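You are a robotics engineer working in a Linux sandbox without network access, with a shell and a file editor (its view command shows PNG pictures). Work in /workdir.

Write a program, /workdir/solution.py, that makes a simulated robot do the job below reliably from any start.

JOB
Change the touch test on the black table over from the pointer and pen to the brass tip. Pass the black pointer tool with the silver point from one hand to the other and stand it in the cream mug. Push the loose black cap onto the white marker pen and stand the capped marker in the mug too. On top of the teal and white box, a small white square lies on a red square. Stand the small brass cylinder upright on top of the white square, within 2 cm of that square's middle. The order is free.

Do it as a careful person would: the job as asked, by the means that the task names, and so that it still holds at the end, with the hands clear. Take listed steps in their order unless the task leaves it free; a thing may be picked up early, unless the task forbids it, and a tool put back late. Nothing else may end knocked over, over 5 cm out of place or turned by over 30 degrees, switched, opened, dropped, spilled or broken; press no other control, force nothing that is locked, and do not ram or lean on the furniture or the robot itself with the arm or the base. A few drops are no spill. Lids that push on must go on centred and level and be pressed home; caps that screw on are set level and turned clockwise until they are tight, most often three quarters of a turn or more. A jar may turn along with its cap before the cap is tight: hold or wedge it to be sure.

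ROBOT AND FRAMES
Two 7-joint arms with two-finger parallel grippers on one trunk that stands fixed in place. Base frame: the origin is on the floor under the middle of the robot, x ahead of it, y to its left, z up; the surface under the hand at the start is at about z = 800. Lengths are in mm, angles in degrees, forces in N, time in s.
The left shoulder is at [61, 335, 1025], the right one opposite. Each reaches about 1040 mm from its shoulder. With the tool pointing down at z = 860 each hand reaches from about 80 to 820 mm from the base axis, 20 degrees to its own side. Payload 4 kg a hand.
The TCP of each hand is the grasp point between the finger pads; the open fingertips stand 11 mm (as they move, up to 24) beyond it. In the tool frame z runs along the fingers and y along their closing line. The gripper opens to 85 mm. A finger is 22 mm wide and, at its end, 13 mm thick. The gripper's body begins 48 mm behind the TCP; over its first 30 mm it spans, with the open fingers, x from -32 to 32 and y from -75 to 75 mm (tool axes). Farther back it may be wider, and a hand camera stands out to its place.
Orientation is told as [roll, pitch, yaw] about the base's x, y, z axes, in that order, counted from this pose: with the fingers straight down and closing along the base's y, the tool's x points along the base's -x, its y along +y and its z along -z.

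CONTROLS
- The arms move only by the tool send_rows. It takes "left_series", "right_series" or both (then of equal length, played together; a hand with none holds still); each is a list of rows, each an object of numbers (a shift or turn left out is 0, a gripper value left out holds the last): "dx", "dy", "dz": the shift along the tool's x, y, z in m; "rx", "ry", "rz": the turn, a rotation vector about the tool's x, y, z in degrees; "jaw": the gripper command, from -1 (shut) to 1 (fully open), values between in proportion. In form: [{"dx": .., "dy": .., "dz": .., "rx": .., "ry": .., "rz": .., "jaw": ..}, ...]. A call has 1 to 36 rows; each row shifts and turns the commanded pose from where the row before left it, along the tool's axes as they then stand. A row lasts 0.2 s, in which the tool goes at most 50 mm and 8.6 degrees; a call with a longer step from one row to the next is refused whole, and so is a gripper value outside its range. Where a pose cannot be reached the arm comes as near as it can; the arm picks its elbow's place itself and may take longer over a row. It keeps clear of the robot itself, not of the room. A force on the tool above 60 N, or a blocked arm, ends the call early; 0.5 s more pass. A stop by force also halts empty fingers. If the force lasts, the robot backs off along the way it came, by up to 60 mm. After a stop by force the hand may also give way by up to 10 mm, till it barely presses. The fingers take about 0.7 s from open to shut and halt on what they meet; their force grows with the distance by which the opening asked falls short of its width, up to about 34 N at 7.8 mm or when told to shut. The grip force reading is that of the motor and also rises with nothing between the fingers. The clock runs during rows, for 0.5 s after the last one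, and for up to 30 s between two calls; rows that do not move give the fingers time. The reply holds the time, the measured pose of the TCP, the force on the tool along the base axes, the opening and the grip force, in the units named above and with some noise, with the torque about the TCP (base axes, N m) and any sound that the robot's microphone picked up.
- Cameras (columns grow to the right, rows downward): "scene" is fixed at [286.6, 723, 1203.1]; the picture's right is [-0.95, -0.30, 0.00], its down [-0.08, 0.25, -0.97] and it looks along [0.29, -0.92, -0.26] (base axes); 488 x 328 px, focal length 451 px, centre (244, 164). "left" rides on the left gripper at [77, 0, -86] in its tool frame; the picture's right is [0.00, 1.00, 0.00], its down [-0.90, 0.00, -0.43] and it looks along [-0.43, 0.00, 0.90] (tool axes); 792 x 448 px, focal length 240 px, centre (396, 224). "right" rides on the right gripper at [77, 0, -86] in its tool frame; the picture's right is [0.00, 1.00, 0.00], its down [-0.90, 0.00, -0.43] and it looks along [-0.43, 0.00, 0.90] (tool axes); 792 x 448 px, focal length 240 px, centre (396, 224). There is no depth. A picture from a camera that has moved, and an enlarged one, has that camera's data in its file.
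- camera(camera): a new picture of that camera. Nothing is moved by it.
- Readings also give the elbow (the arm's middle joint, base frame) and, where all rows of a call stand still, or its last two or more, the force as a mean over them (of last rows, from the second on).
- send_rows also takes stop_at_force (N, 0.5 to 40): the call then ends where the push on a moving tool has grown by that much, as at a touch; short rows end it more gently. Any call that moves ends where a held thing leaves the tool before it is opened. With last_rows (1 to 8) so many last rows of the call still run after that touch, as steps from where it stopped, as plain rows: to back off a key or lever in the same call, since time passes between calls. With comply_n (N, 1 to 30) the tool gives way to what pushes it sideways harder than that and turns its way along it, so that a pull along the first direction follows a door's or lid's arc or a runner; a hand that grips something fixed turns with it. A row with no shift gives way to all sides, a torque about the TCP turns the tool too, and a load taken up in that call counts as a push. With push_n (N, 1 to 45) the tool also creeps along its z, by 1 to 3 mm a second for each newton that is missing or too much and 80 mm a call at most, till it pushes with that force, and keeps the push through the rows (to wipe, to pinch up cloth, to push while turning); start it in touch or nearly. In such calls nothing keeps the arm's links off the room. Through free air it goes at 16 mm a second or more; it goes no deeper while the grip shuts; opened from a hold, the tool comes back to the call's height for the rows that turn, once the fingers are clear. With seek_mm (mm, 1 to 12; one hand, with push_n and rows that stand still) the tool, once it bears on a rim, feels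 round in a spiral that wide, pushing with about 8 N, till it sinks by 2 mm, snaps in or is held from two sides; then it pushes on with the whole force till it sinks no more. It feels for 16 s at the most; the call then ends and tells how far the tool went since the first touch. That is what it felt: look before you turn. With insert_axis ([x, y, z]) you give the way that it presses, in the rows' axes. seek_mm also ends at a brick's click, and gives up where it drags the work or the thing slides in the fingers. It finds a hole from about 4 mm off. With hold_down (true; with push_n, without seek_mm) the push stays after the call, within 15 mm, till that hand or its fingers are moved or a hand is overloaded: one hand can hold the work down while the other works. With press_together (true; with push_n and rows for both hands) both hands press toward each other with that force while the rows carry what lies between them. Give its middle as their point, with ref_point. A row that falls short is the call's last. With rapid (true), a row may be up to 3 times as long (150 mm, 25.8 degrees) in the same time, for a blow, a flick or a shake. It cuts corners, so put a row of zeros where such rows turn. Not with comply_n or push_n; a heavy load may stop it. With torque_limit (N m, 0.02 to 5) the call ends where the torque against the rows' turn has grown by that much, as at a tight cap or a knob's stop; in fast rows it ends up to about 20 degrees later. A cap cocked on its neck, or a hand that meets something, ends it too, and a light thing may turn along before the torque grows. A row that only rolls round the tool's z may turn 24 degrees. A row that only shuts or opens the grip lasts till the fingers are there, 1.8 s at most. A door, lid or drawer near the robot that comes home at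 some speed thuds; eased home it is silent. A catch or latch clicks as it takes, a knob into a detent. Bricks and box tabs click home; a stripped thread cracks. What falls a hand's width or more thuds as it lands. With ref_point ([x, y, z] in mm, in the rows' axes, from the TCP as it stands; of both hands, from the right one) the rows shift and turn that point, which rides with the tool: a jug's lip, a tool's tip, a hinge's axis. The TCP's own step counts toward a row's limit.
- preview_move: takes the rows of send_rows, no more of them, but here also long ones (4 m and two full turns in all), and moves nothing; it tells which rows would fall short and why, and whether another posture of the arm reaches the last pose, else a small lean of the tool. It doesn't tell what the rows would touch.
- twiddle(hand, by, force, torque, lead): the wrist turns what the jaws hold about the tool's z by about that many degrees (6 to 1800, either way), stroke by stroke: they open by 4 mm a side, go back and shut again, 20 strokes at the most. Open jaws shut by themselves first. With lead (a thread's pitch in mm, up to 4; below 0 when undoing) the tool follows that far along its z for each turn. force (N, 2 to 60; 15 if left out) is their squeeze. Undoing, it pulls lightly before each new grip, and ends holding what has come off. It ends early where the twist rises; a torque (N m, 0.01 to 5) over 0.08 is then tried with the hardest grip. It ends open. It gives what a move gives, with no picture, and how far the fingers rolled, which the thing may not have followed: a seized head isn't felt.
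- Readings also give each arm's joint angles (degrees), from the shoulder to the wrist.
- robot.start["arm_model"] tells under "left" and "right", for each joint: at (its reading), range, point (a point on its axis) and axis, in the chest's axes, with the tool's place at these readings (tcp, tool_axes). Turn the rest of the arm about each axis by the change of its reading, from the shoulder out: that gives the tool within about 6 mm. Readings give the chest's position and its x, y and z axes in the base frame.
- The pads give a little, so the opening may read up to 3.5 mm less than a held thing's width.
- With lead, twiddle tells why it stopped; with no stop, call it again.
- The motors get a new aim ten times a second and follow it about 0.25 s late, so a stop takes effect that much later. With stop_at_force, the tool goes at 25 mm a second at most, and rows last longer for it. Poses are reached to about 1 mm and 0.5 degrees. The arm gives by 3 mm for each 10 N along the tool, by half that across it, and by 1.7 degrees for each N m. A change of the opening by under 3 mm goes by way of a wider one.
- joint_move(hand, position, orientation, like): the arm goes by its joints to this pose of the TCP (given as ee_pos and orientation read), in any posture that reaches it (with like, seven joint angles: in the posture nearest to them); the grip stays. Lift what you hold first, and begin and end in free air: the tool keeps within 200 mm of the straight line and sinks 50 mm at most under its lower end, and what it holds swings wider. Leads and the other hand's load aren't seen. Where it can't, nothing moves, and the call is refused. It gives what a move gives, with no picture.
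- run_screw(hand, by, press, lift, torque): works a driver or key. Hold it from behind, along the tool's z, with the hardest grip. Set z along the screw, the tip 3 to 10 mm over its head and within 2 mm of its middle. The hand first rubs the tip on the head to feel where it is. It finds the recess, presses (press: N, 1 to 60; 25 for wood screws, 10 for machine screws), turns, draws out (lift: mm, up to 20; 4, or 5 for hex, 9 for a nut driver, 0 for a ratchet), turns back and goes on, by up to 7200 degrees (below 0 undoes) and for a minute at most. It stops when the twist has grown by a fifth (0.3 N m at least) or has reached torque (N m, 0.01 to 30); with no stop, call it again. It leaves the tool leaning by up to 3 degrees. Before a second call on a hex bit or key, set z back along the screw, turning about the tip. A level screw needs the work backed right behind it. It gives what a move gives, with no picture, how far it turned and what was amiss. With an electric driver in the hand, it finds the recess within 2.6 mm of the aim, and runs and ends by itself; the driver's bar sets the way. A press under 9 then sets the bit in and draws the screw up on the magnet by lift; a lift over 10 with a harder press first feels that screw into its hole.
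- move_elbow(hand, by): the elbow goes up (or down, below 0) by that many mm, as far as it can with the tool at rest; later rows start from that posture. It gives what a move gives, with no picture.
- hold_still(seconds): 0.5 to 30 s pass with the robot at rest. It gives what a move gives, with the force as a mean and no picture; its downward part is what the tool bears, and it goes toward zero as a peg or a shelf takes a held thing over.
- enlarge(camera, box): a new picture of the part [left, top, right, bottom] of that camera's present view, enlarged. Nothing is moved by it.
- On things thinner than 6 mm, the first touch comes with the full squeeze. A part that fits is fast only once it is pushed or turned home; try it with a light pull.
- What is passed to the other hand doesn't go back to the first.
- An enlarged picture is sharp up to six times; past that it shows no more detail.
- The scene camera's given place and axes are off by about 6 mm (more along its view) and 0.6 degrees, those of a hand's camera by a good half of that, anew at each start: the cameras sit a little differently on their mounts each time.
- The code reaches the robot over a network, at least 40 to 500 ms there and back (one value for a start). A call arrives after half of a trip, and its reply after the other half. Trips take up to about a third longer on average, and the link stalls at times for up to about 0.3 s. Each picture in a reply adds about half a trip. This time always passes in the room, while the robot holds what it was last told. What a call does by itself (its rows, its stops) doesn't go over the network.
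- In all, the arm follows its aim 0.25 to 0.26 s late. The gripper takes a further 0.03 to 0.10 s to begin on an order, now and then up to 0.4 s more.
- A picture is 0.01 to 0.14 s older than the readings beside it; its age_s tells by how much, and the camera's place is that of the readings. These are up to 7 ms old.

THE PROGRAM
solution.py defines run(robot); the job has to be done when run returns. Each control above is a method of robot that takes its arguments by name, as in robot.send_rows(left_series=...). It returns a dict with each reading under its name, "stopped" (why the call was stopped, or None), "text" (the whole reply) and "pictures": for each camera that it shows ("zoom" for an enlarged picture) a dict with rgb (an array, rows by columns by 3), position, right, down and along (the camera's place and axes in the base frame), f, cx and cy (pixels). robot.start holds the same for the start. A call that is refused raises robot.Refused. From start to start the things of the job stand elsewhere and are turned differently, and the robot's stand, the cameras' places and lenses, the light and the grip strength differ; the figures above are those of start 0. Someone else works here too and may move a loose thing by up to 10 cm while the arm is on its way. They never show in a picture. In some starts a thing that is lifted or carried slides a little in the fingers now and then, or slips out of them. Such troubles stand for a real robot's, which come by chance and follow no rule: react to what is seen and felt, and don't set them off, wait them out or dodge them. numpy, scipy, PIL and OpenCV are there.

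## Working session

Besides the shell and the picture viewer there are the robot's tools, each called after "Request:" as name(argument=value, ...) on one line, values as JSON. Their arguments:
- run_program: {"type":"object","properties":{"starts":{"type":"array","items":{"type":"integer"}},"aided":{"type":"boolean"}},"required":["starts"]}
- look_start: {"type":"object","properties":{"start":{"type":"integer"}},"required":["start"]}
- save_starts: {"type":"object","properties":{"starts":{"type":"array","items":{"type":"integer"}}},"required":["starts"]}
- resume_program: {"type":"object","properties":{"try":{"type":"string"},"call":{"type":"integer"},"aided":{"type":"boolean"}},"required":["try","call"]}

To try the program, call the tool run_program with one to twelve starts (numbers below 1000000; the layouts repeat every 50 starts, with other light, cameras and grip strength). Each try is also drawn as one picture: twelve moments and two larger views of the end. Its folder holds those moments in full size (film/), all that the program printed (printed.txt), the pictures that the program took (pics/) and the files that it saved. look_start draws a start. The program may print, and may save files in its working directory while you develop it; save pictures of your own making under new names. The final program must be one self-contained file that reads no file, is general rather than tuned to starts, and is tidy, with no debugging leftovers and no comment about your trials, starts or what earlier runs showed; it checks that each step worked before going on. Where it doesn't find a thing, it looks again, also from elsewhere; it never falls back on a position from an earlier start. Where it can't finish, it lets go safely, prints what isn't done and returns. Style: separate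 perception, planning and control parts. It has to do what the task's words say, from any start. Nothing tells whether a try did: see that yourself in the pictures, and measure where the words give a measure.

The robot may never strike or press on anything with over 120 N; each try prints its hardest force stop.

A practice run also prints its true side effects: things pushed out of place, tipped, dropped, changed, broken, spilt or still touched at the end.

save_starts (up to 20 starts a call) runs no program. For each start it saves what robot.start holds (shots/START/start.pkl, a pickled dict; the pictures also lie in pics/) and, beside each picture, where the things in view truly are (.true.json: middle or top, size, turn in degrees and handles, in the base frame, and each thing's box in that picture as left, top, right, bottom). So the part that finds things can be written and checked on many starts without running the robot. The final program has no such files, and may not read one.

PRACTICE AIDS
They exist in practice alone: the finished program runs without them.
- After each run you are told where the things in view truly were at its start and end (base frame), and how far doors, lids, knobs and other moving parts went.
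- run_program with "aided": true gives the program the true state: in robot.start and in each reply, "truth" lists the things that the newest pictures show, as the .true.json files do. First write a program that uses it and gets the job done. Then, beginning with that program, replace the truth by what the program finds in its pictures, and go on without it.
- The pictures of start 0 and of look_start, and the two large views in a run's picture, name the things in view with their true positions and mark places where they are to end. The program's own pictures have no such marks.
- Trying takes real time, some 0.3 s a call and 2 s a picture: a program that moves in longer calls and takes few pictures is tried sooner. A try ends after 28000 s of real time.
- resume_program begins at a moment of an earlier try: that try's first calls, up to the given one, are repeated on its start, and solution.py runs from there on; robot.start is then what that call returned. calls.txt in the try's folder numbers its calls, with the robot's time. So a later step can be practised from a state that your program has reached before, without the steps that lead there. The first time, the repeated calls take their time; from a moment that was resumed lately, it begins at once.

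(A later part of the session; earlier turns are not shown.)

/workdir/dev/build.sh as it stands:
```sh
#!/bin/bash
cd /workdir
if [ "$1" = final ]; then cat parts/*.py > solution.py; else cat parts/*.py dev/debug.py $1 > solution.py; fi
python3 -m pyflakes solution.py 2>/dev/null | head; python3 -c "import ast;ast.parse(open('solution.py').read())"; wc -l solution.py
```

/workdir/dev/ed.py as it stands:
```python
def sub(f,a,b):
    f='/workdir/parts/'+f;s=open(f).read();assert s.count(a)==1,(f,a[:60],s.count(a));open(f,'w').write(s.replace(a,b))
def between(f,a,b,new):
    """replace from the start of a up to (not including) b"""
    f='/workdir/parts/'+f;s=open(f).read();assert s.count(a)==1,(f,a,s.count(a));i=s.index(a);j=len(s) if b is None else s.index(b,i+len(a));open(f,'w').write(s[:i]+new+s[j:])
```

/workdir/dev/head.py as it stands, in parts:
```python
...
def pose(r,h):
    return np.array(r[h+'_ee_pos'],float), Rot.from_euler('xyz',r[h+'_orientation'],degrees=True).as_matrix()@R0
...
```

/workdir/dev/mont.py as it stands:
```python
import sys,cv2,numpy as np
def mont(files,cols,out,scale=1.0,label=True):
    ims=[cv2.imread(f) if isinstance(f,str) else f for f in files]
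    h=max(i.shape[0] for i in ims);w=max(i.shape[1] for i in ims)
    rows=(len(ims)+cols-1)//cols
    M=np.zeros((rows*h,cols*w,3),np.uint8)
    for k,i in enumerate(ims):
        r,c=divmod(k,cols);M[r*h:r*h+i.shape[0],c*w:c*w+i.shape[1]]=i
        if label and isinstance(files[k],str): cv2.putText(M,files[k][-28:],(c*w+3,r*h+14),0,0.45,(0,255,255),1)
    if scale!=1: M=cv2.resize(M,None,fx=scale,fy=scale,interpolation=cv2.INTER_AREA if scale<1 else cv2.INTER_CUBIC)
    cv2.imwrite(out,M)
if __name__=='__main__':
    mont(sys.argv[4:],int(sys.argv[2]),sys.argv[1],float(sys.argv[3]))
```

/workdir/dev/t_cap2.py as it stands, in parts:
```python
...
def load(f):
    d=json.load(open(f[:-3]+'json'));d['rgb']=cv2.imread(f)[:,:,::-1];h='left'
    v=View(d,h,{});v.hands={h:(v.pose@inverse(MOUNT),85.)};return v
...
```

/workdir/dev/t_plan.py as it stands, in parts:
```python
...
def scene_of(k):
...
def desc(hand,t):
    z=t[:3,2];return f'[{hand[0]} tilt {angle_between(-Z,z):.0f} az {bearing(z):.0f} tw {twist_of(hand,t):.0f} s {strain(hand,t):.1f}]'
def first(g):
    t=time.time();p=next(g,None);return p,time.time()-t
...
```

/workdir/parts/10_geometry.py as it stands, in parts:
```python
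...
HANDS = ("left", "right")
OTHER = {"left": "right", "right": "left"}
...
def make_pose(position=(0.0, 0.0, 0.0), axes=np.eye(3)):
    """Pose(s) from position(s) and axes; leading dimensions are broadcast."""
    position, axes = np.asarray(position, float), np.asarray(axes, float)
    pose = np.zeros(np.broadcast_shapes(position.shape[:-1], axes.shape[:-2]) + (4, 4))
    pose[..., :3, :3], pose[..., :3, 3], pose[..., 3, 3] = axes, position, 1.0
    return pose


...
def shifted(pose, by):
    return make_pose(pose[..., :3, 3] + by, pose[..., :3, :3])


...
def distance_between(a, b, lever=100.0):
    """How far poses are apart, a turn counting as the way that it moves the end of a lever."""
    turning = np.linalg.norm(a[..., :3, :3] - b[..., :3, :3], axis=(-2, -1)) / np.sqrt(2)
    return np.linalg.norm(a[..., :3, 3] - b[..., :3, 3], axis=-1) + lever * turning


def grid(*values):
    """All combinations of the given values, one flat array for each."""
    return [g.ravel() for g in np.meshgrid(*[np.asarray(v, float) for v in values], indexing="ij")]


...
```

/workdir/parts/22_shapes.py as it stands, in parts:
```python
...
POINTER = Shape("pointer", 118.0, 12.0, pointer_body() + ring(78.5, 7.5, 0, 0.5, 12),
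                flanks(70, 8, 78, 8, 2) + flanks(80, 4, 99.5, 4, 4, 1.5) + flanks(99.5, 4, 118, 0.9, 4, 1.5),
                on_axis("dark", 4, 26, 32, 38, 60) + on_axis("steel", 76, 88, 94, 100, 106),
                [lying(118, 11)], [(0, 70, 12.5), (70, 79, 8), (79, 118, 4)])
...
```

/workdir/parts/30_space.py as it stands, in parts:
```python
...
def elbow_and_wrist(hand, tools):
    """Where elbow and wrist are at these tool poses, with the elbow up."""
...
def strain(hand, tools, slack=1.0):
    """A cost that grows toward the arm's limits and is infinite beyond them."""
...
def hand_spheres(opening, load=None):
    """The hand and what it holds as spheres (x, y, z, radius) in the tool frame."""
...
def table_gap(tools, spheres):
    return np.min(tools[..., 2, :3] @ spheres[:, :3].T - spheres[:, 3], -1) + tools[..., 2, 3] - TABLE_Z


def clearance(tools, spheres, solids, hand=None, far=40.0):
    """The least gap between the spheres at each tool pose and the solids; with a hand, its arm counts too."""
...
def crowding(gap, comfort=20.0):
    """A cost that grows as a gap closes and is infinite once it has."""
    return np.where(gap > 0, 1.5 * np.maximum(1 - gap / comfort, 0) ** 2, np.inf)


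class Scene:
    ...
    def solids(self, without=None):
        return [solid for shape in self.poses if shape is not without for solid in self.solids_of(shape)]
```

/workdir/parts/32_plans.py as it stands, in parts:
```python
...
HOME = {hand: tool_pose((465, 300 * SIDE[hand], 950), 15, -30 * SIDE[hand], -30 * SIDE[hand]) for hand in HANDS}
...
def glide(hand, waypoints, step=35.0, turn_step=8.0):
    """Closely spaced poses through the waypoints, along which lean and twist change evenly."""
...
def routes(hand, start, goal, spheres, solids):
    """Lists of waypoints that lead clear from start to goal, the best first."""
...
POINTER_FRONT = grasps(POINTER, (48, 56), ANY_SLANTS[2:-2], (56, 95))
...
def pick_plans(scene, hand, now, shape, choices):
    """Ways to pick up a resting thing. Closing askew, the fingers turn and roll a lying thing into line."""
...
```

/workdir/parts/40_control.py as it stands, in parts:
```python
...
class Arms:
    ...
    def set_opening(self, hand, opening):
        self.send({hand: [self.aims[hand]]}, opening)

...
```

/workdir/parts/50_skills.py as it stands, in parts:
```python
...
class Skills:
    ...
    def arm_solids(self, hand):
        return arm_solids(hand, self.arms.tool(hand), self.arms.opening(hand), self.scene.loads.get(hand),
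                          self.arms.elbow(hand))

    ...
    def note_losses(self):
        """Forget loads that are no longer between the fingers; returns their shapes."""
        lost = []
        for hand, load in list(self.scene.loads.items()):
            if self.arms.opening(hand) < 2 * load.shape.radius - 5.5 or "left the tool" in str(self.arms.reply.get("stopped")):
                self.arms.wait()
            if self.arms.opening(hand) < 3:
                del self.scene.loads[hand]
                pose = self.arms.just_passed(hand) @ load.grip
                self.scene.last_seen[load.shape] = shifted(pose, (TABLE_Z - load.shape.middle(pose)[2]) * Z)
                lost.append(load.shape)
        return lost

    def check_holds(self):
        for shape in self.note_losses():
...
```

```bash
cd /workdir/dev; cat t_plan.py | head -40; cat t_roles.py; cat t_cover.py; cat lib.py | head -40
```

```text
from lib import *
import json
def truth(k):
    T={}
    for f in glob.glob(f'/workdir/shots/{k}/pics/*.true.json'):
        d=json.load(open(f))
        for t in (d if isinstance(d,list) else d.get('things',d)): T[t['name']]=t
    return T
def scene_of(k):
    T=truth(k);s=Scene()
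    for sh in(POINTER,MARKER,CAP,BRASS,MUG):
        xy,yaw=true_xy(sh,T)
        s.poses[sh]=make_pose((*xy,800))@turn(Z,yaw)@sh.rests[0].pose
        if sh is MUG:s.handle=yaw
    m=true_xy(MARKER,T)[0]
    s.poses[BOX]=make_pose((m[0]+81,m[1]+353,880))@turn(Z,-1);s.poses[WHITE_SQUARE]=make_pose((m[0]+68,m[1]+326,897))
    return s
def desc(hand,t):
    z=t[:3,2];return f'[{hand[0]} tilt {angle_between(-Z,z):.0f} az {bearing(z):.0f} tw {twist_of(hand,t):.0f} s {strain(hand,t):.1f}]'
def first(g):
    t=time.time();p=next(g,None);return p,time.time()-t
if __name__=='__main__':
  for k in map(int,sys.argv[1:]):
    s=scene_of(k);out=f'{k}: '
    for sh,ch,sk in((POINTER,POINTER_MIDDLE,(0,)),(POINTER,POINTER_ANYHOW,np.arange(-45,46,15)),(BRASS,BRASS_END,(0,)),(MARKER,MARKER_MIDDLE,(0,)),(CAP,CAP_END,(0,))):
        out+=f'\n   {sh.name[:6]}'
        for h in HANDS:
            p,dt=first(pick_plans(s,h,HOME[h],sh,ch,sk))
            out+=f' {dt:.1f}s '+('none' if p is None else f'{p.cost:.1f} o{p.opening:.0f}'+desc(h,p.tool))
    print(out)
from t_plan import *
for k in map(int,sys.argv[1:]):
    s=scene_of(k);P=s.poses[POINTER]
    out=f'{k:2d}'
    for h in HANDS:
      for ch in (POINTER_FRONT,ANYHOW[POINTER]):
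        p,dt=first(pick_plans(s,h,HOME[h],POINTER,ch))
        if p:
            g=inverse(p.grip)
            out+=f' | {dt:.0f}s {p.cost:.1f} {h[0]} tilt {angle_between(-Z,p.tool[:3,2]):.0f} s{strain(h,p.tool):.1f} st{along(g,20)[2]:.0f} sl{angle_between(g[:3,2],Z):.0f} sk{90-angle_between(p.tool[:3,1],P[:3,2]):.0f} ln{np.degrees(p.tool[2,1]):.0f} o{p.opening:.0f} gap{clearance(p.tool[None],hand_spheres(p.opening),s.solids(POINTER),h)[0]:.0f}'
            break
    print(out)
from t_plan import *
rng=np.random.default_rng(0)
for sh,where in ((POINTER,'mug'),(CAPPED,'mug'),(BRASS,'box'),(POINTER,'moved'),(MARKER,'moved'),(BRASS,'moved'),(CAP,'moved')):
    res=[];t0=time.time()
    while len(res)<24:
        s=scene_of(int(rng.integers(30)))
        if where=='mug':
            c=s.poses[MUG][:3,3]+heading(rng.uniform(0,360))*rng.uniform(50,140)
            if sh is CAPPED: s.poses.pop(MARKER);s.poses.pop(CAP);s.poses.pop(POINTER)
            pose=make_pose((c[0],c[1],800))@turn(Z,rng.uniform(0,360))@sh.rests[-1].pose
        elif where=='box':
            c=s.poses[BOX][:3,3]+rng.uniform((-220,-270,0),(0,100,0))
            pose=make_pose((c[0],c[1],800))@turn(Z,rng.uniform(0,360))@sh.rests[-1].pose
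        else:
            pose=shifted(s.poses[sh],heading(rng.uniform(0,360))*rng.uniform(40,100))
        pts=along(pose,np.linspace(0,sh.length,12)[:,None])
        if min(so.distance(pts).min()+so.margin for so in s.solids(sh))<sh.radius: continue
        s.poses[sh]=pose
        res.append([ (lambda p:p.cost if p else np.inf)(first(pick_plans(s,h,HOME[h],sh,ANYHOW[sh]))[0]) for h in HANDS])
    r=np.isfinite(res)
    print(sh.name,where,'any',r.any(1).mean().round(2),'left',r[:,0].mean().round(2),'right',r[:,1].mean().round(2),round(time.time()-t0),flush=True)
import glob,pickle,time,sys
src=''.join(open(f).read() for f in sorted(glob.glob('/workdir/parts/*.py')))
exec(compile(src,'parts','exec'),globals())
np.set_printoptions(precision=2,suppress=True,linewidth=200)
def load_survey(d):
    S,T=pickle.load(open(d+'/shots.pkl','rb'))
    V=[]
    for tag,h,c,(p,R) in S:
        other=[s for s in S if s[0]==tag and s[1]!=h][0]
        v=View(c,h,{h:(make_pose(p,R),85.),OTHER[h]:(make_pose(*other[3]),85.)});v.tag=tag;V.append(v)
    return V,T
NAMES={'pointer':'black pointer tool','marker':'white marker pen','cap':'black marker cap','brass cylinder':'brass test cylinder','mug':'mug','box':'teal and white box','red square':'red test square','white square':'white square'}
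def true_xy(shape,T):
    t=T[NAMES[shape.name]];c=np.array(t['centre'],float)
    if shape is MUG:c=c-17.8*heading(t['yaw'])
    return c[:2],t['yaw']+(90 if shape is MARKER else 0)
def draw(view,shape,pose,im=None,col=(0,255,0),k=1):
    if im is None: im=cv2.resize(view.rgb[:,:,::-1],None,fx=k,fy=k)
    p,t,w=shape.outline(apply(inverse(pose[None]),[view.eye])[:,0])
    for q in view.project(apply(pose,p[0][w[0]>0])):
        if abs(q).max()<1e4: cv2.circle(im,tuple(np.round((q+.5)*k-.5).astype(int).tolist()),1,col,-1)
    return im
SH={s.name:s for s in (POINTER,MARKER,CAPPED,CAP,BRASS,MUG,BOX,WHITE_SQUARE)}
def mkview(d):
    P=d['pose'];v=View(dict(rgb=cv2.imdecode(d['png'],1),f=d['f'],cx=d['cx'],cy=d['cy'],position=P[:3,3],right=P[:3,0],down=P[:3,1],along=P[:3,2]),d['hand'],d['hands']);return v
def dumps(run,kind=None):
    out=[]
    with open(f'/workdir/runs/{run}/dump.pkl','rb') as f:
        while True:
            try:d=pickle.load(f)
            except EOFError:break
            if kind in(None,d['kind']):
                d['views']=[mkview(v) for v in d['views']];d['shape']=SH[d['shape']];d['run']=run;out.append(d)
    return out
from mont import mont
```

View /workdir/runs/019_start2/film.png

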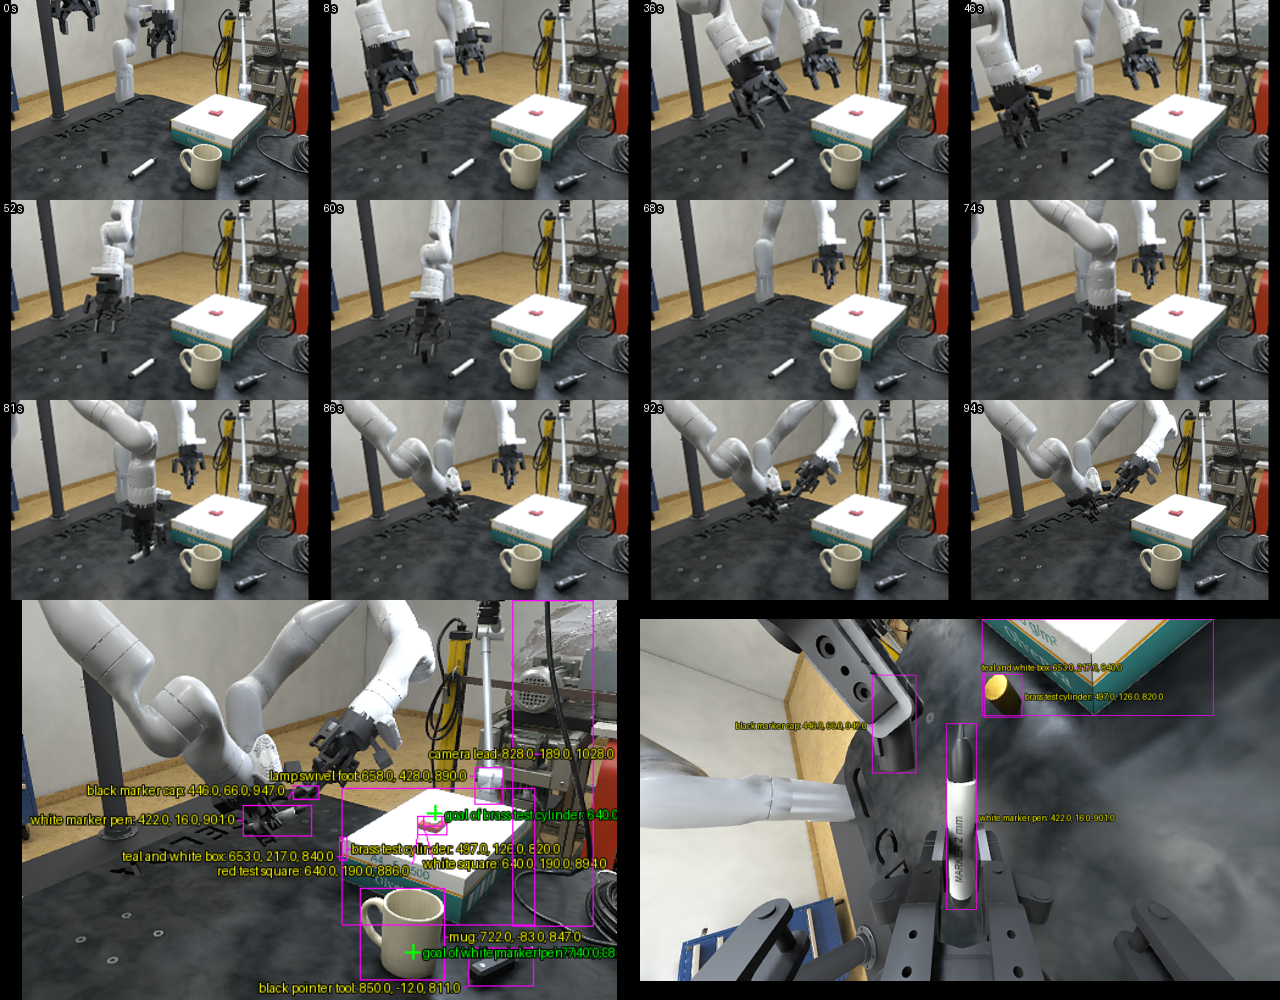

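```bash
cd /workdir/dev; cat > t_route.py <<'EOF'
from t_plan import *
for k in map(int,sys.argv[1:]):
    s=scene_of(k)
    for h in HANDS:
        g=pick_plans(s,h,HOME[h],POINTER,POINTER_FRONT)
        for p in itertools.islice(g,3):
            sp=hand_spheres(p.opening);so=s.solids()+arm_solids(OTHER[h],HOME[OTHER[h]],85)
            r=routes(h,HOME[h],p.hover,sp,so)
            print(k,round(p.cost,1),desc(h,p.tool),len(r))
            if not r:
                for z in (0,930,990):
                    over=shifted(p.hover,max(z-p.hover[2,3],0)*Z)
                    poses=glide(h,[shifted(HOME[h],max(z-950,0)*Z),over,p.hover],15,4)
                    print('   ',z,np.round(clearance(poses,sp,so,h)).astype(int),np.round(strain(h,poses,1.08),1)[-8:])
EOF
python3 t_route.py 2 1 8 12 21 24
```

```text
2 6.4 [l tilt 31 az -50 tw -66 s 1.0] 0
    0 [ 40  40  40  40  40  40  40  40  39  37  34  27  22  15  13  12  18  15   5  -3 -11 -16 -18 -18 -16 -13 -10 -14 -16 -15 -11  -6   2   2] [0.1 0.2 0.3 0.4 0.6 0.7 0.9 0.9]
    930 [ 40  40  40  40  40  40  40  40  40  40  40  39  33  29  28  28  21  12   1 -10 -21 -30 -38 -42 -42 -40 -38 -36 -33 -32 -32 -29 -23 -15  -7   2] [0.4 0.5 0.7 0.8 1.  0.9 0.9 0.9]
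    990 [ 40  40  40  40  40  40  40  40  31  22  14   6   0  -6  -9 -11 -12 -12 -14 -22 -32 -41 -49 -54 -56 -60 -60 -57 -51 -42 -39 -42 -43 -43 -40 -35 -27 -18  -9   2] [inf inf 1.1 1.1 1.  1.  0.9 0.9]
2 6.8 [l tilt 31 az -50 tw -66 s 1.0] 0
    0 [ 40  40  40  40  40  40  40  38  37  35  31  25  19  13  11  10  15  15   5  -3 -11 -16 -18 -18 -16 -13 -10 -14 -16 -15 -11  -6   2   2] [0.1 0.2 0.3 0.4 0.6 0.7 0.9 0.9]
    930 [ 40  40  40  40  40  40  40  40  40  40  40  36  30  27  26  26  21  12   1 -10 -21 -30 -38 -42 -42 -40 -38 -36 -33 -32 -32 -29 -23 -15  -7   2] [0.4 0.5 0.7 0.8 1.  0.9 0.9 0.9]
    990 [ 40  40  40  40  40  40  40  40  31  22  14   6   0  -6  -9 -11 -12 -12 -14 -22 -32 -41 -49 -54 -56 -60 -60 -57 -51 -42 -39 -42 -43 -43 -40 -35 -27 -18  -9   2] [inf inf 1.1 1.1 1.  1.  0.9 0.9]
2 7.0 [l tilt 31 az -50 tw -66 s 0.9] 0
    0 [ 40  40  40  40  40  40  40  38  37  35  30  24  17  12  11   9  14  16   6  -2  -9 -14 -17 -17 -15 -13 -10 -11 -12 -12  -9  -3   4   4] [0.1 0.2 0.3 0.4 0.5 0.7 0.9 0.9]
    930 [ 40  40  40  40  40  40  40  40  40  40  39  35  29  27  26  26  21  13   2  -9 -19 -28 -35 -40 -41 -40 -38 -35 -31 -27 -28 -25 -20 -13  -5   4] [0.4 0.5 0.6 0.8 1.  0.9 0.9 0.9]
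    990 [ 40  40  40  40  40  40  40  40  32  23  15   7   1  -4  -8 -10 -11 -11 -12 -20 -30 -38 -44 -49 -51 -54 -54 -50 -44 -36 -33 -36 -36 -36 -34 -30 -23 -15  -6   4] [inf inf 1.1 1.1 1.  0.9 0.9 0.9]
1 5.4 [l tilt 41 az -27 tw -39 s 0.9] 0
    0 [40 40 40 40 40 40 40 40 36 35 33 29 24 16 11  9  7  6 11 13 11  9  7  5  3  1  0 -1  0 11 16 22 20 14  5  5] [0.1 0.1 0.2 0.3 0.4 0.5 0.6 0.6]
    930 [40 40 40 40 40 40 40 40 40 40 40 40 36 28 26 25 25 24 26 34 33 32 28 20 14  8  4  1 -1 -1  0  2  5 -1 -9 -5 -1  5] [0.3 0.4 0.5 0.6 0.7 0.7 0.7 0.6]
    990 [ 40  40  40  40  40  40  40  40  40  40  40  40  39  29  20  13   9   8   8   9   9   9   8   0  -7 -13 -18 -21 -22 -25 -28 -29 -29 -26 -22 -19 -15 -13 -10  -6  -2   5] [0.9 0.9 0.8 0.8 0.7 0.7 0.7 0.6]
1 5.4 [l tilt 41 az -27 tw -39 s 0.8] 0
    0 [40 40 40 40 40 40 40 39 36 34 32 28 22 13 10  8  7  6 14 12 10  8  6  4  2  0 -2 -3  4 15 18 17 14  6  6] [0.1 0.1 0.2 0.3 0.4 0.5 0.6 0.6]
    930 [ 40  40  40  40  40  40  40  40  40  40  40  40  34  27  26  25  25  24  29  33  32  31  23  16   9   4   0  -2  -3  -2   0   3   0 -10  -5   0   6] [0.2 0.3 0.4 0.5 0.7 0.6 0.6 0.6]
    990 [ 40  40  40  40  40  40  40  40  40  40  40  40  36  26  17  11   8   8   8   9   9   9   3  -5 -13 -18 -23 -25 -28 -32 -34 -35 -33 -30 -25 -18 -15 -11  -6   0   6] [0.9 0.8 0.8 0.7 0.7 0.7 0.6 0.6]
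1 5.5 [l tilt 41 az -27 tw -39 s 0.8] 0
    0 [40 40 40 40 40 40 40 39 36 35 33 29 22 14 11  9  7  7 15 13 11  9  7  5  3  1 -1 -1  4 15 18 16 13  6  6] [0.1 0.1 0.2 0.3 0.4 0.5 0.6 0.6]
    930 [40 40 40 40 40 40 40 40 40 40 40 40 34 27 26 25 25 24 29 33 32 31 24 16 10  4  0 -2 -3 -2  0  2  0 -9 -5  0  6] [0.2 0.3 0.4 0.5 0.7 0.6 0.6 0.6]
    990 [ 40  40  40  40  40  40  40  40  40  40  40  40  36  26  17  11   8   8   8   9   9   9   3  -5 -13 -19 -23 -25 -28 -32 -35 -35 -34 -31 -26 -19 -16 -11  -6   0   6] [0.9 0.8 0.8 0.7 0.7 0.6 0.6 0.6]
8 5.5 [l tilt 41 az -38 tw -50 s 0.9] 2
8 5.7 [l tilt 41 az -38 tw -50 s 1.0] 2
8 5.7 [l tilt 41 az -38 tw -50 s 0.9] 2
8 5.1 [r tilt 41 az 52 tw 64 s 1.0] 16
8 5.2 [r tilt 41 az 52 tw 64 s 1.0] 16
8 5.3 [r tilt 41 az 52 tw 64 s 0.9] 16
12 5.9 [l tilt 13 az 82 tw -59 s 0.6] 17
12 5.9 [l tilt 16 az 30 tw -60 s 0.1] 17
12 6.0 [l tilt 16 az 30 tw -60 s 0.0] 17
12 5.4 [r tilt 21 az 111 tw -47 s 0.7] 17
12 5.7 [r tilt 13 az 82 tw -59 s 0.5] 17
12 5.7 [r tilt 21 az 111 tw -47 s 0.7] 17
21 6.6 [l tilt 25 az 0 tw -40 s 1.0] 8
21 6.7 [l tilt 25 az 0 tw -40 s 1.0] 8
21 6.8 [l tilt 25 az -12 tw -52 s 0.9] 8
21 4.3 [r tilt 31 az 57 tw 73 s 1.0] 17
21 4.4 [r tilt 31 az 57 tw 73 s 1.0] 17
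21 4.4 [r tilt 31 az 57 tw 73 s 1.0] 17
24 5.5 [l tilt 41 az -34 tw -46 s 0.9] 2
24 5.7 [l tilt 41 az -34 tw -46 s 0.9] 2
24 5.7 [l tilt 41 az -34 tw -46 s 0.9] 2
24 4.8 [r tilt 41 az 44 tw 56 s 0.8] 16
24 4.9 [r tilt 41 az 44 tw 56 s 0.8] 17
24 4.9 [r tilt 41 az 44 tw 56 s 0.8] 16
```

```bash
cd /workdir/dev; cat > e1.py <<'EOF'
from ed import *
f='32_plans.py'
between(f,'def routes(','# --- choosing where','''def routes(hand, start, goal, spheres, solids):
    """Lists of waypoints that lead clear from start to goal, the best first."""
    def raised(pose, z):
        return shifted(pose, max(z - pose[2, 3], 0) * Z)

    def cost_of(waypoints):
        poses = glide(hand, waypoints, 15.0, 4.0)
        gaps = np.minimum(clearance(poses, spheres, solids, hand), table_gap(poses, spheres) + 5)
        gaps = gaps + max(1 - gaps[0], 0) * (distance_between(poses, start) < 40)
        awkward = np.minimum(strain(hand, poses, slack=1.08), 20).max()
        return len(poses) / 80 + crowding(gaps.min(), 30) + crowding(gaps, 40).mean() + awkward / 4

    options = [[start, goal]]
    for z in (930, 990, 1050, 1110):
        up, over = raised(start, z), raised(goal, z)
        options += [[start, up, over, goal], [start, up, raised(HOME[hand], z), over, goal],
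                    [start, up, make_pose(over[:3, 3], up[:3, :3]), over, goal],
                    [start, up, make_pose(up[:3, 3], over[:3, :3]), over, goal]]
    costs = [cost_of(waypoints) for waypoints in options]
    if min(costs) > 2.0:
        for by in np.column_stack(grid((-30, -100), (-120, -60, 60, 120), (10, 50))):
            options += [[start, shifted(start, by), goal], [start, shifted(goal, by), goal],
                        [start, shifted(start, by), shifted(goal, by), goal]]
        costs += [cost_of(waypoints) for waypoints in options[len(costs):]]
    return [options[k] for k in np.argsort(costs) if np.isfinite(costs[k])]


''')
EOF
python3 e1.py; cat > t_route.py <<'EOF'
from t_plan import *
for k in map(int,sys.argv[1:]):
    s=scene_of(k)
    for h in HANDS:
        g=pick_plans(s,h,HOME[h],POINTER,POINTER_FRONT)
        for p in itertools.islice(g,1):
            sp=hand_spheres(p.opening);so=s.solids()+arm_solids(OTHER[h],HOME[OTHER[h]],85)
            t=time.time();r=routes(h,HOME[h],p.hover,sp,so);t=time.time()-t
            print(k,round(p.cost,1),desc(h,p.tool),len(r),round(t,1))
            if r: print('    ',[w[:3,3].round().tolist() for w in r[0]],np.round(clearance(glide(h,r[0],15,4),sp,so,h)).astype(int)[-22:])
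EOF
python3 t_route.py 2 1 8 24
```

```text
2 6.4 [l tilt 31 az -50 tw -66 s 1.0] 0 1.0
1 5.4 [l tilt 41 az -27 tw -39 s 0.9] 32 1.1
     [[465.0, 300.0, 950.0], [814.0, 28.0, 943.0], [914.0, 88.0, 893.0]] [40 40 40 40 40 40 40 40 40 40 40 40 40 40 40 40 40 40 34 23 13  5]
8 5.5 [l tilt 41 az -38 tw -50 s 0.9] 2 0.3
     [[465.0, 300.0, 950.0], [874.0, -20.0, 893.0]] [14 12 17 22 20 18 16 14 10  8  7  8 10 13 15 13 13 14 17 22 27 32]
8 5.1 [r tilt 41 az 52 tw 64 s 1.0] 16 0.3
     [[465.0, -300.0, 950.0], [465.0, -300.0, 990.0], [879.0, -76.0, 990.0], [879.0, -76.0, 895.0]] [40 40 40 40 40 40 40 40 40 40 40 40 40 40 40 40 40 40 40 40 35 24]
24 5.5 [l tilt 41 az -34 tw -46 s 0.9] 2 0.3
     [[465.0, 300.0, 950.0], [880.0, -8.0, 893.0]] [14 13 18 21 19 17 16 14 12  9  8  7  9 13 17 15 14 15 13 13 19 25]
24 4.8 [r tilt 41 az 44 tw 56 s 0.8] 16 0.3
     [[465.0, -300.0, 950.0], [465.0, -300.0, 990.0], [883.0, -58.0, 990.0], [883.0, -58.0, 893.0]] [40 40 40 40 40 40 40 40 40 40 40 40 40 40 40 40 40 40 40 40 40 38]
```

```bash
cd /workdir/dev; cat > t_x.py <<'EOF'
from t_plan import *
s=scene_of(2);h='left'
p=next(pick_plans(s,h,HOME[h],POINTER,POINTER_FRONT))
sp=hand_spheres(p.opening);so=s.solids()
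print(p.hover[:3,3],elbow_and_wrist(h,p.hover))
for by in [(0,0,0),(-30,-60,10),(-30,-60,50),(-100,-60,50),(-100,-120,50),(-30,-120,50),(0,-60,20),(0,-30,20)]:
    t=shifted(p.hover,by)
    g=[(int(clearance(t[None],sp,[x],h)[0]),i) for i,x in enumerate(so)]
    print(by,sorted(g)[:3],strain(h,t,1.08))
for i,x in enumerate(so):print(i,x.pose[:3,3].round(),x.half)
EOF
python3 t_x.py
```

```text
[832.15   7.49 895.36] (array([ 431.3 ,  221.79, 1189.71]), array([ 730.79,  130.23, 1160.79]))
(0, 0, 0) [(1, 9), (5, 14), (19, 7)] 0.8653859086096644
(-30, -60, 10) [(0, 7), (30, 8), (30, 9)] 0.777764025973378
(-30, -60, 50) [(18, 9), (27, 7), (40, 0)] 0.9181971382991758
(-100, -60, 50) [(27, 7), (36, 8), (40, 0)] 0.20468142202202638
(-100, -120, 50) [(35, 7), (40, 0), (40, 1)] 0.44796362834992265
(-30, -120, 50) [(27, 7), (40, 0), (40, 1)] inf
(0, -60, 20) [(1, 7), (32, 9), (40, 0)] inf
(0, -30, 20) [(4, 9), (14, 7), (17, 14)] 1.0774972526003992
0 [841. -34. 811.] [12.5 12.5 35. ]
1 [856.   2. 811.] [8.  8.  4.5]
2 [865.  25. 811.] [ 4.   4.  19.5]
3 [ 571. -150.  808.] [ 8.5  8.5 50. ]
4 [574. -86. 808.] [ 6.   6.  14.5]
5 [ 449. -180.  821.] [ 9.1  9.1 21. ]
6 [497. 126. 820.] [12.5 12.5 20. ]
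7 [740. -81. 848.] [39.5 39.5 47.5]
8 [682. -87. 849.] [20.  7. 34.]
9 [ 685.  208. 1454.] [ 45.   45.  226.5]
10 [ 639.  282. 1400.] [80. 80. 80.]
11 [662. 428. 862.] [45.  45.  62.5]
12 [ 614.  500. 1055.] [ 25.   25.  164.3]
13 [ 594.  474. 1280.] [ 25.    25.   131.76]
14 [ 796.  166. 1198.] [ 20.    20.   212.59]
15 [894. 137. 960.] [12.   12.   54.53]
16 [863. 224. 856.] [12.   12.   95.19]
17 [1030.  233.  850.] [135. 135.  50.]
18 [1011. -276.  856.] [130.  130.   55.5]
19 [653. 217. 840.] [111. 165.  40.]
20 [972. 263. 806.] [181.5 148.5   6. ]
21 [ 886. -272.  835.] [58. 55. 35.]
22 [ 661. -773.  900.] [375. 210. 100.]
23 [640. 190. 888.] [20.  20.   8.5]
```

```bash
cd /workdir/dev; cat > e1.py <<'EOF'
from ed import *
f='32_plans.py'
between(f,'        for by in np.column_stack(grid((-30','        costs += [','''        for by in np.column_stack(grid((-25, -60), (-60, -30, 30, 60), (15, 50))):
            out, into = ([shifted(end, by), shifted(end, by * (2.5, 2.5, 1))] for end in (start, goal))
            options += [[start, *out, goal], [start, *into[::-1], goal], [start, out[0], into[0], goal]]
''')
f='50_skills.py'
sub(f,'''                lost.append(load.shape)
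        return lost
''','''                lost.append(load.shape)
                self.arms.set_opening(hand, 10.0)
        return lost
''')
EOF
python3 e1.py; python3 t_route.py 2 1
```

```text
2 6.4 [l tilt 31 az -50 tw -66 s 1.0] 0 1.0
1 5.4 [l tilt 41 az -27 tw -39 s 0.9] 34 1.1
     [[465.0, 300.0, 950.0], [764.0, 13.0, 943.0], [854.0, 58.0, 943.0], [914.0, 88.0, 893.0]] [40 40 40 40 40 40 40 40 40 40 40 40 40 40 40 38 35 34 27 18 11  5]
```

```bash
cd /workdir/dev; cat >> t_x.py <<'EOF'
print()
for by in [(-25,-60,50),(-60,-60,50),(-60,-30,15)]:
    by=np.array(by)
    poses=glide(h,[HOME[h],shifted(p.hover,by*(2.5,2.5,1)),shifted(p.hover,by),p.hover],15,4)
    print(np.round(clearance(poses,sp,so,h)).astype(int),np.round(strain(h,poses,1.08),1))
EOF
python3 t_x.py | tail -8
```

```text
22 [ 661. -773.  900.] [375. 210. 100.]
23 [640. 190. 888.] [20.  20.   8.5]

[40 40 40 40 40 40 40 40 40 40 40 40 40 37 35 36 40 40 40 40 40 40 40 40 40 40 40 40 40 39 35 31 30 30 32 37 40 34 28 25 25 30 29 17 10  4  0 -2 -1  2] [0.1 0.  0.  0.  0.  0.  0.  0.  0.  0.  0.  0.  0.  0.  0.  0.  0.  0.  0.  0.  0.  0.  0.  0.  0.  0.  0.  0.1 0.1 0.2 0.3 0.4 0.5 0.6 0.7 0.9 1.1 1.1 1.  1.  1.  1.  1.  1.  1.  0.9 0.9 0.9 0.9
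 0.9]
[40 40 40 40 40 40 40 40 40 40 40 40 40 40 40 40 40 40 40 40 40 40 40 40 40 40 40 40 40 39 38 38 38 39 39 40 40 36 29 27 25 26 29 22 12  3  0 -3 -2  2] [0.1 0.  0.  0.  0.  0.  0.  0.  0.  0.  0.  0.  0.  0.  0.  0.  0.  0.  0.  0.  0.  0.  0.  0.  0.  0.  0.  0.  0.  0.  0.  0.1 0.1 0.2 0.2 0.3 0.3 0.3 0.4 0.4 0.4 0.5 0.5 0.6 0.6 0.7 0.7 0.7 0.8
 0.9]
[40 40 40 40 40 40 40 40 40 40 39 37 32 28 22 25 28 26 25 27 27 26 25 26 31 40 33 21 13  4  5  6  9  2 -3 -7 -7 -6 -4  0 -1  2] [0.1 0.  0.  0.  0.  0.  0.  0.  0.  0.  0.  0.  0.  0.  0.  0.  0.  0.  0.  0.  0.  0.  0.  0.  0.  0.  0.  0.  0.  0.  0.  0.  0.1 0.1 0.2 0.3 0.3 0.4 0.5 0.6 0.7 0.9]
```

```bash
cd /workdir/dev; cat > e1.py <<'EOF'
from ed import *
f='32_plans.py'
sub(f,'''        gaps = gaps + max(1 - gaps[0], 0) * (distance_between(poses, start) < 40)
''','''        for end, excused in ((start, 4 - gaps[0]), (goal, min(4 - gaps[-1], 4))):
            gaps = gaps + max(excused, 0) * (distance_between(poses, end) < 45)
''')
EOF
python3 e1.py; python3 t_route.py 2 1; cd ..; dev/build.sh
```

```text
2 6.4 [l tilt 31 az -50 tw -66 s 1.0] 2 1.0
     [[465.0, 300.0, 950.0], [770.0, -143.0, 945.0], [807.0, -53.0, 945.0], [832.0, 7.0, 895.0]] [40 39 35 31 30 30 32 37 40 34 28 25 25 30 29 17 10  4  0 -2 -1  2]
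1 5.4 [l tilt 41 az -27 tw -39 s 0.9] 34 1.0
     [[465.0, 300.0, 950.0], [764.0, 13.0, 943.0], [854.0, 58.0, 943.0], [914.0, 88.0, 893.0]] [40 40 40 40 40 40 40 40 40 40 40 40 40 40 40 38 35 34 27 18 11  5]
2211 solution.py
```

Request:
run_program(starts=[2,0,3,6], aided=true)

```text
start 2: the program ran to its end; ended at 854 s after 291 calls; force stops 0; side effects: none; picture: runs/020_start2/film.png
truly, at the start (base frame, mm): black pointer tool middle [850.0, -12.0, 811.0], turned 68.0 degrees; mug middle [722.0, -83.0, 847.0], turned -174.0 degrees; white marker pen middle [572.0, -136.0, 808.0], turned -2.0 degrees; brass test cylinder middle [497.0, 126.0, 820.0], turned 133.0 degrees; white square middle [640.0, 190.0, 894.0], turned 0.0 degrees; red test square middle [640.0, 190.0, 886.0], turned 0.0 degrees; teal and white box middle [653.0, 217.0, 840.0], turned -1.0 degrees; black marker cap middle [449.0, -180.0, 821.0], turned 0.0 degrees; lamp head middle [648.0, 285.0, 1375.0], turned to 0.0 degrees (shut -25.0, open 25.0); camera lead middle [828.0, 189.0, 1028.0]; lower lamp arm middle [598.0, 513.0, 1084.0], turned to 0.0 degrees (shut -20.0, open 20.0); lamp swivel foot middle [658.0, 428.0, 890.0], turned to 0.0 degrees (shut -60.0, open 60.0); upper lamp arm middle [593.0, 519.0, 1245.0], turned to 0.0 degrees (shut -25.0, open 25.0)
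truly, at the end (base frame, mm): black pointer tool middle [849.0, -17.0, 811.0], turned 116.0 degrees; mug middle [723.0, -82.0, 847.0], turned -176.0 degrees; white marker pen middle [721.0, -75.0, 871.0], turned 48.0 degrees; brass test cylinder middle [641.0, 192.0, 917.0], turned 133.0 degrees; white square middle [640.0, 190.0, 894.0], turned 0.0 degrees; red test square middle [640.0, 190.0, 886.0], turned 0.0 degrees; teal and white box middle [653.0, 217.0, 840.0], turned -1.0 degrees; lamp swivel foot middle [658.0, 428.0, 890.0], turned to 0.0 degrees (shut -60.0, open 60.0); lower lamp arm middle [598.0, 513.0, 1084.0], turned to 0.0 degrees (shut -20.0, open 20.0); black marker cap middle [707.0, -72.0, 926.0], turned 25.0 degrees; upper lamp arm middle [593.0, 519.0, 1245.0], turned to 0.0 degrees (shut -25.0, open 25.0); camera lead middle [828.0, 189.0, 1028.0]; lamp head middle [648.0, 285.0, 1375.0], turned to 0.0 degrees (shut -25.0, open 25.0)
truly, parts that move: lamp head turns from -25 (shut) to 25 (open) degrees: 0 at the start, 0 to 0 on the way, 0 at the end; lower lamp arm turns from -20 (shut) to 20 (open) degrees: 0 at the start, 0 to 0 on the way, 0 at the end; lamp swivel foot turns from -60 (shut) to 60 (open) degrees: 0 at the start, 0 to 0 on the way, 0 at the end; upper lamp arm turns from -25 (shut) to 25 (open) degrees: 0 at the start, 0 to 0 on the way, 0 at the end
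Trouble: no way was found to get there
Trouble: no way was found to get there
Trouble: no way was found to get there
Trouble: no way was found to get there
Trouble: no way was found to get there
Trouble: no way was found to get there
Trouble: no way was found to get there
Trouble: no way was found to get there
Trouble: no way was found to get there
Trouble: no way was found to get there
Trouble: no way was found to get there
Trouble: no way was found to get there
Trouble: no way was found to get there
Trouble: no way was found to get there
Trouble: no way was found to get there
Trouble: no way was found to get there
Trouble: no way was found to get there
Trouble: no way was found to get there
Trouble: no way was found to get there
Trouble: no way was found to get there
Trouble: no way was found to get there
Trouble: no way was found to get there
Trouble: no way was found to get there
Trouble: no way was found to get there
Trouble: no way was found to get there
Trouble: no way was found to get there
Trouble: no way was found to get there
Trouble: no way was found to get there
Not done: the pointer is not passed over and standing in the mug
placed 2 calls 291 cpu 533

start 0: the program ran to its end; ended at 391 s after 233 calls; force stops 0; side effects: none; picture: runs/020_start0/film.png
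truly, at the start (base frame, mm): black pointer tool middle [770.0, -274.0, 811.0], turned -89.0 degrees; mug middle [674.0, -322.0, 847.0], turned -173.0 degrees; white marker pen middle [622.0, -136.0, 808.0], turned -2.0 degrees; brass test cylinder middle [556.0, 130.0, 820.0], turned 112.0 degrees; white square middle [690.0, 190.0, 894.0], turned 0.0 degrees; black marker cap middle [499.0, -180.0, 821.0], turned 0.0 degrees; red test square middle [690.0, 190.0, 886.0], turned 0.0 degrees; lamp head middle [698.0, 285.0, 1375.0], turned to 0.0 degrees (shut -25.0, open 25.0); teal and white box middle [703.0, 217.0, 840.0], turned -1.0 degrees; lower lamp arm middle [648.0, 513.0, 1084.0], turned to 0.0 degrees (shut -20.0, open 20.0)
truly, at the end (base frame, mm): mug middle [674.0, -322.0, 847.0], turned -173.0 degrees; brass test cylinder middle [690.0, 190.0, 917.0], turned 112.0 degrees; white square middle [690.0, 190.0, 894.0], turned 0.0 degrees; red test square middle [690.0, 190.0, 886.0], turned 0.0 degrees; teal and white box middle [703.0, 217.0, 840.0], turned -1.0 degrees; lamp swivel foot middle [708.0, 428.0, 890.0], turned to 0.0 degrees (shut -60.0, open 60.0); lower lamp arm middle [648.0, 513.0, 1084.0], turned to 0.0 degrees (shut -20.0, open 20.0); camera lead middle [878.0, 189.0, 1028.0]
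truly, parts that move: lamp head turns from -25 (shut) to 25 (open) degrees: 0 at the start, 0 to 0 on the way, 0 at the end; lower lamp arm turns from -20 (shut) to 20 (open) degrees: 0 at the start, 0 to 0 on the way, 0 at the end; lamp swivel foot turns from -60 (shut) to 60 (open) degrees: 0 at the start, 0 to 0 on the way, 0 at the end; upper lamp arm turns from -25 (shut) to 25 (open) degrees: 0 at the start, 0 to 0 on the way, 0 at the end
Trouble: the marker slipped out of the fingers
Done.
placed 3 calls 233 cpu 70

start 3: the program ran to its end; ended at 305 s after 178 calls; force stops 0; side effects: none; picture: runs/020_start3/film.png
truly, at the start (base frame, mm): black pointer tool middle [868.0, -35.0, 811.0], turned 28.0 degrees; mug middle [643.0, -187.0, 847.0], turned 88.0 degrees; white marker pen middle [572.0, -86.0, 808.0], turned -2.0 degrees; brass test cylinder middle [505.0, -74.0, 820.0], turned 128.0 degrees; white square middle [640.0, 240.0, 894.0], turned 0.0 degrees; red test square middle [640.0, 240.0, 886.0], turned 0.0 degrees; black marker cap middle [449.0, -130.0, 821.0], turned 0.0 degrees; teal and white box middle [653.0, 267.0, 840.0], turned -1.0 degrees; lamp head middle [648.0, 335.0, 1375.0], turned to 0.0 degrees (shut -25.0, open 25.0); camera lead middle [828.0, 239.0, 1028.0]
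truly, at the end (base frame, mm): black pointer tool middle [632.0, -193.0, 865.0], turned -46.0 degrees; mug middle [643.0, -187.0, 847.0], turned 88.0 degrees; white marker pen middle [634.0, -221.0, 871.0], turned 19.0 degrees; brass test cylinder middle [643.0, 239.0, 917.0], turned 125.0 degrees; white square middle [640.0, 240.0, 894.0], turned 0.0 degrees; black marker cap middle [633.0, -221.0, 928.0], turned -12.0 degrees; red test square middle [640.0, 240.0, 886.0], turned 0.0 degrees; teal and white box middle [653.0, 267.0, 840.0], turned -1.0 degrees; lamp swivel foot middle [658.0, 478.0, 890.0], turned to 0.0 degrees (shut -60.0, open 60.0); lower lamp arm middle [598.0, 563.0, 1084.0], turned to 0.0 degrees (shut -20.0, open 20.0); camera lead middle [828.0, 239.0, 1028.0]
truly, parts that move: lamp head turns from -25 (shut) to 25 (open) degrees: 0 at the start, 0 to 0 on the way, 0 at the end; lamp swivel foot turns from -60 (shut) to 60 (open) degrees: 0 at the start, 0 to 0 on the way, 0 at the end; lower lamp arm turns from -20 (shut) to 20 (open) degrees: 0 at the start, 0 to 0 on the way, 0 at the end; upper lamp arm turns from -25 (shut) to 25 (open) degrees: 0 at the start, 0 to 0 on the way, 0 at the end
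Done.
placed 3 calls 178 cpu 68

start 6: the program ran to its end; ended at 544 s after 369 calls; force stops 0; side effects: none; picture: runs/020_start6/film.png
truly, at the start (base frame, mm): black pointer tool middle [796.0, -56.0, 811.0], turned -100.0 degrees; mug middle [629.0, -249.0, 847.0], turned 94.0 degrees; white marker pen middle [622.0, -86.0, 808.0], turned -2.0 degrees; brass test cylinder middle [860.0, -5.0, 820.0], turned 31.0 degrees; white square middle [690.0, 240.0, 894.0], turned 0.0 degrees; black marker cap middle [499.0, -130.0, 821.0], turned 0.0 degrees; red test square middle [690.0, 240.0, 886.0], turned 0.0 degrees; teal and white box middle [703.0, 267.0, 840.0], turned -1.0 degrees; lamp head middle [698.0, 335.0, 1375.0], turned to 0.0 degrees (shut -25.0, open 25.0)
truly, at the end (base frame, mm): black pointer tool middle [632.0, -264.0, 858.0], turned 116.0 degrees; mug middle [629.0, -249.0, 847.0], turned 95.0 degrees; white marker pen middle [610.0, -282.0, 871.0], turned 63.0 degrees; brass test cylinder middle [690.0, 241.0, 917.0], turned -163.0 degrees; white square middle [690.0, 240.0, 894.0], turned 0.0 degrees; black marker cap middle [608.0, -282.0, 928.0], turned -3.0 degrees; red test square middle [690.0, 240.0, 886.0], turned 0.0 degrees; teal and white box middle [703.0, 267.0, 840.0], turned -1.0 degrees; lamp swivel foot middle [708.0, 478.0, 890.0], turned to 0.0 degrees (shut -60.0, open 60.0); lower lamp arm middle [648.0, 563.0, 1084.0], turned to 0.0 degrees (shut -20.0, open 20.0); camera lead middle [878.0, 239.0, 1028.0]
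truly, parts that move: lamp head turns from -25 (shut) to 25 (open) degrees: 0 at the start, 0 to 0 on the way, 0 at the end; lamp swivel foot turns from -60 (shut) to 60 (open) degrees: 0 at the start, 0 to 0 on the way, 0 at the end; lower lamp arm turns from -20 (shut) to 20 (open) degrees: 0 at the start, 0 to 0 on the way, 0 at the end; upper lamp arm turns from -25 (shut) to 25 (open) degrees: 0 at the start, 0 to 0 on the way, 0 at the end
Trouble: the left hand did not get through: stopped in row 7 (right hand): the held thing left the tool; the commanded pose is now the measured one
Trouble: the right hand did not get through: stopped in row 10 (right hand): the held thing left the tool; the commanded pose is now the measured one
Trouble: the left hand did not get through: stopped in row 7 (left hand): the held thing left the tool; the commanded pose is now the measured one
Trouble: no usable grasp of the brass cylinder was found
Trouble: no usable grasp of the brass cylinder was found
Trouble: the brass cylinder is no longer where it was
Done.
placed 3 calls 369 cpu 116
```

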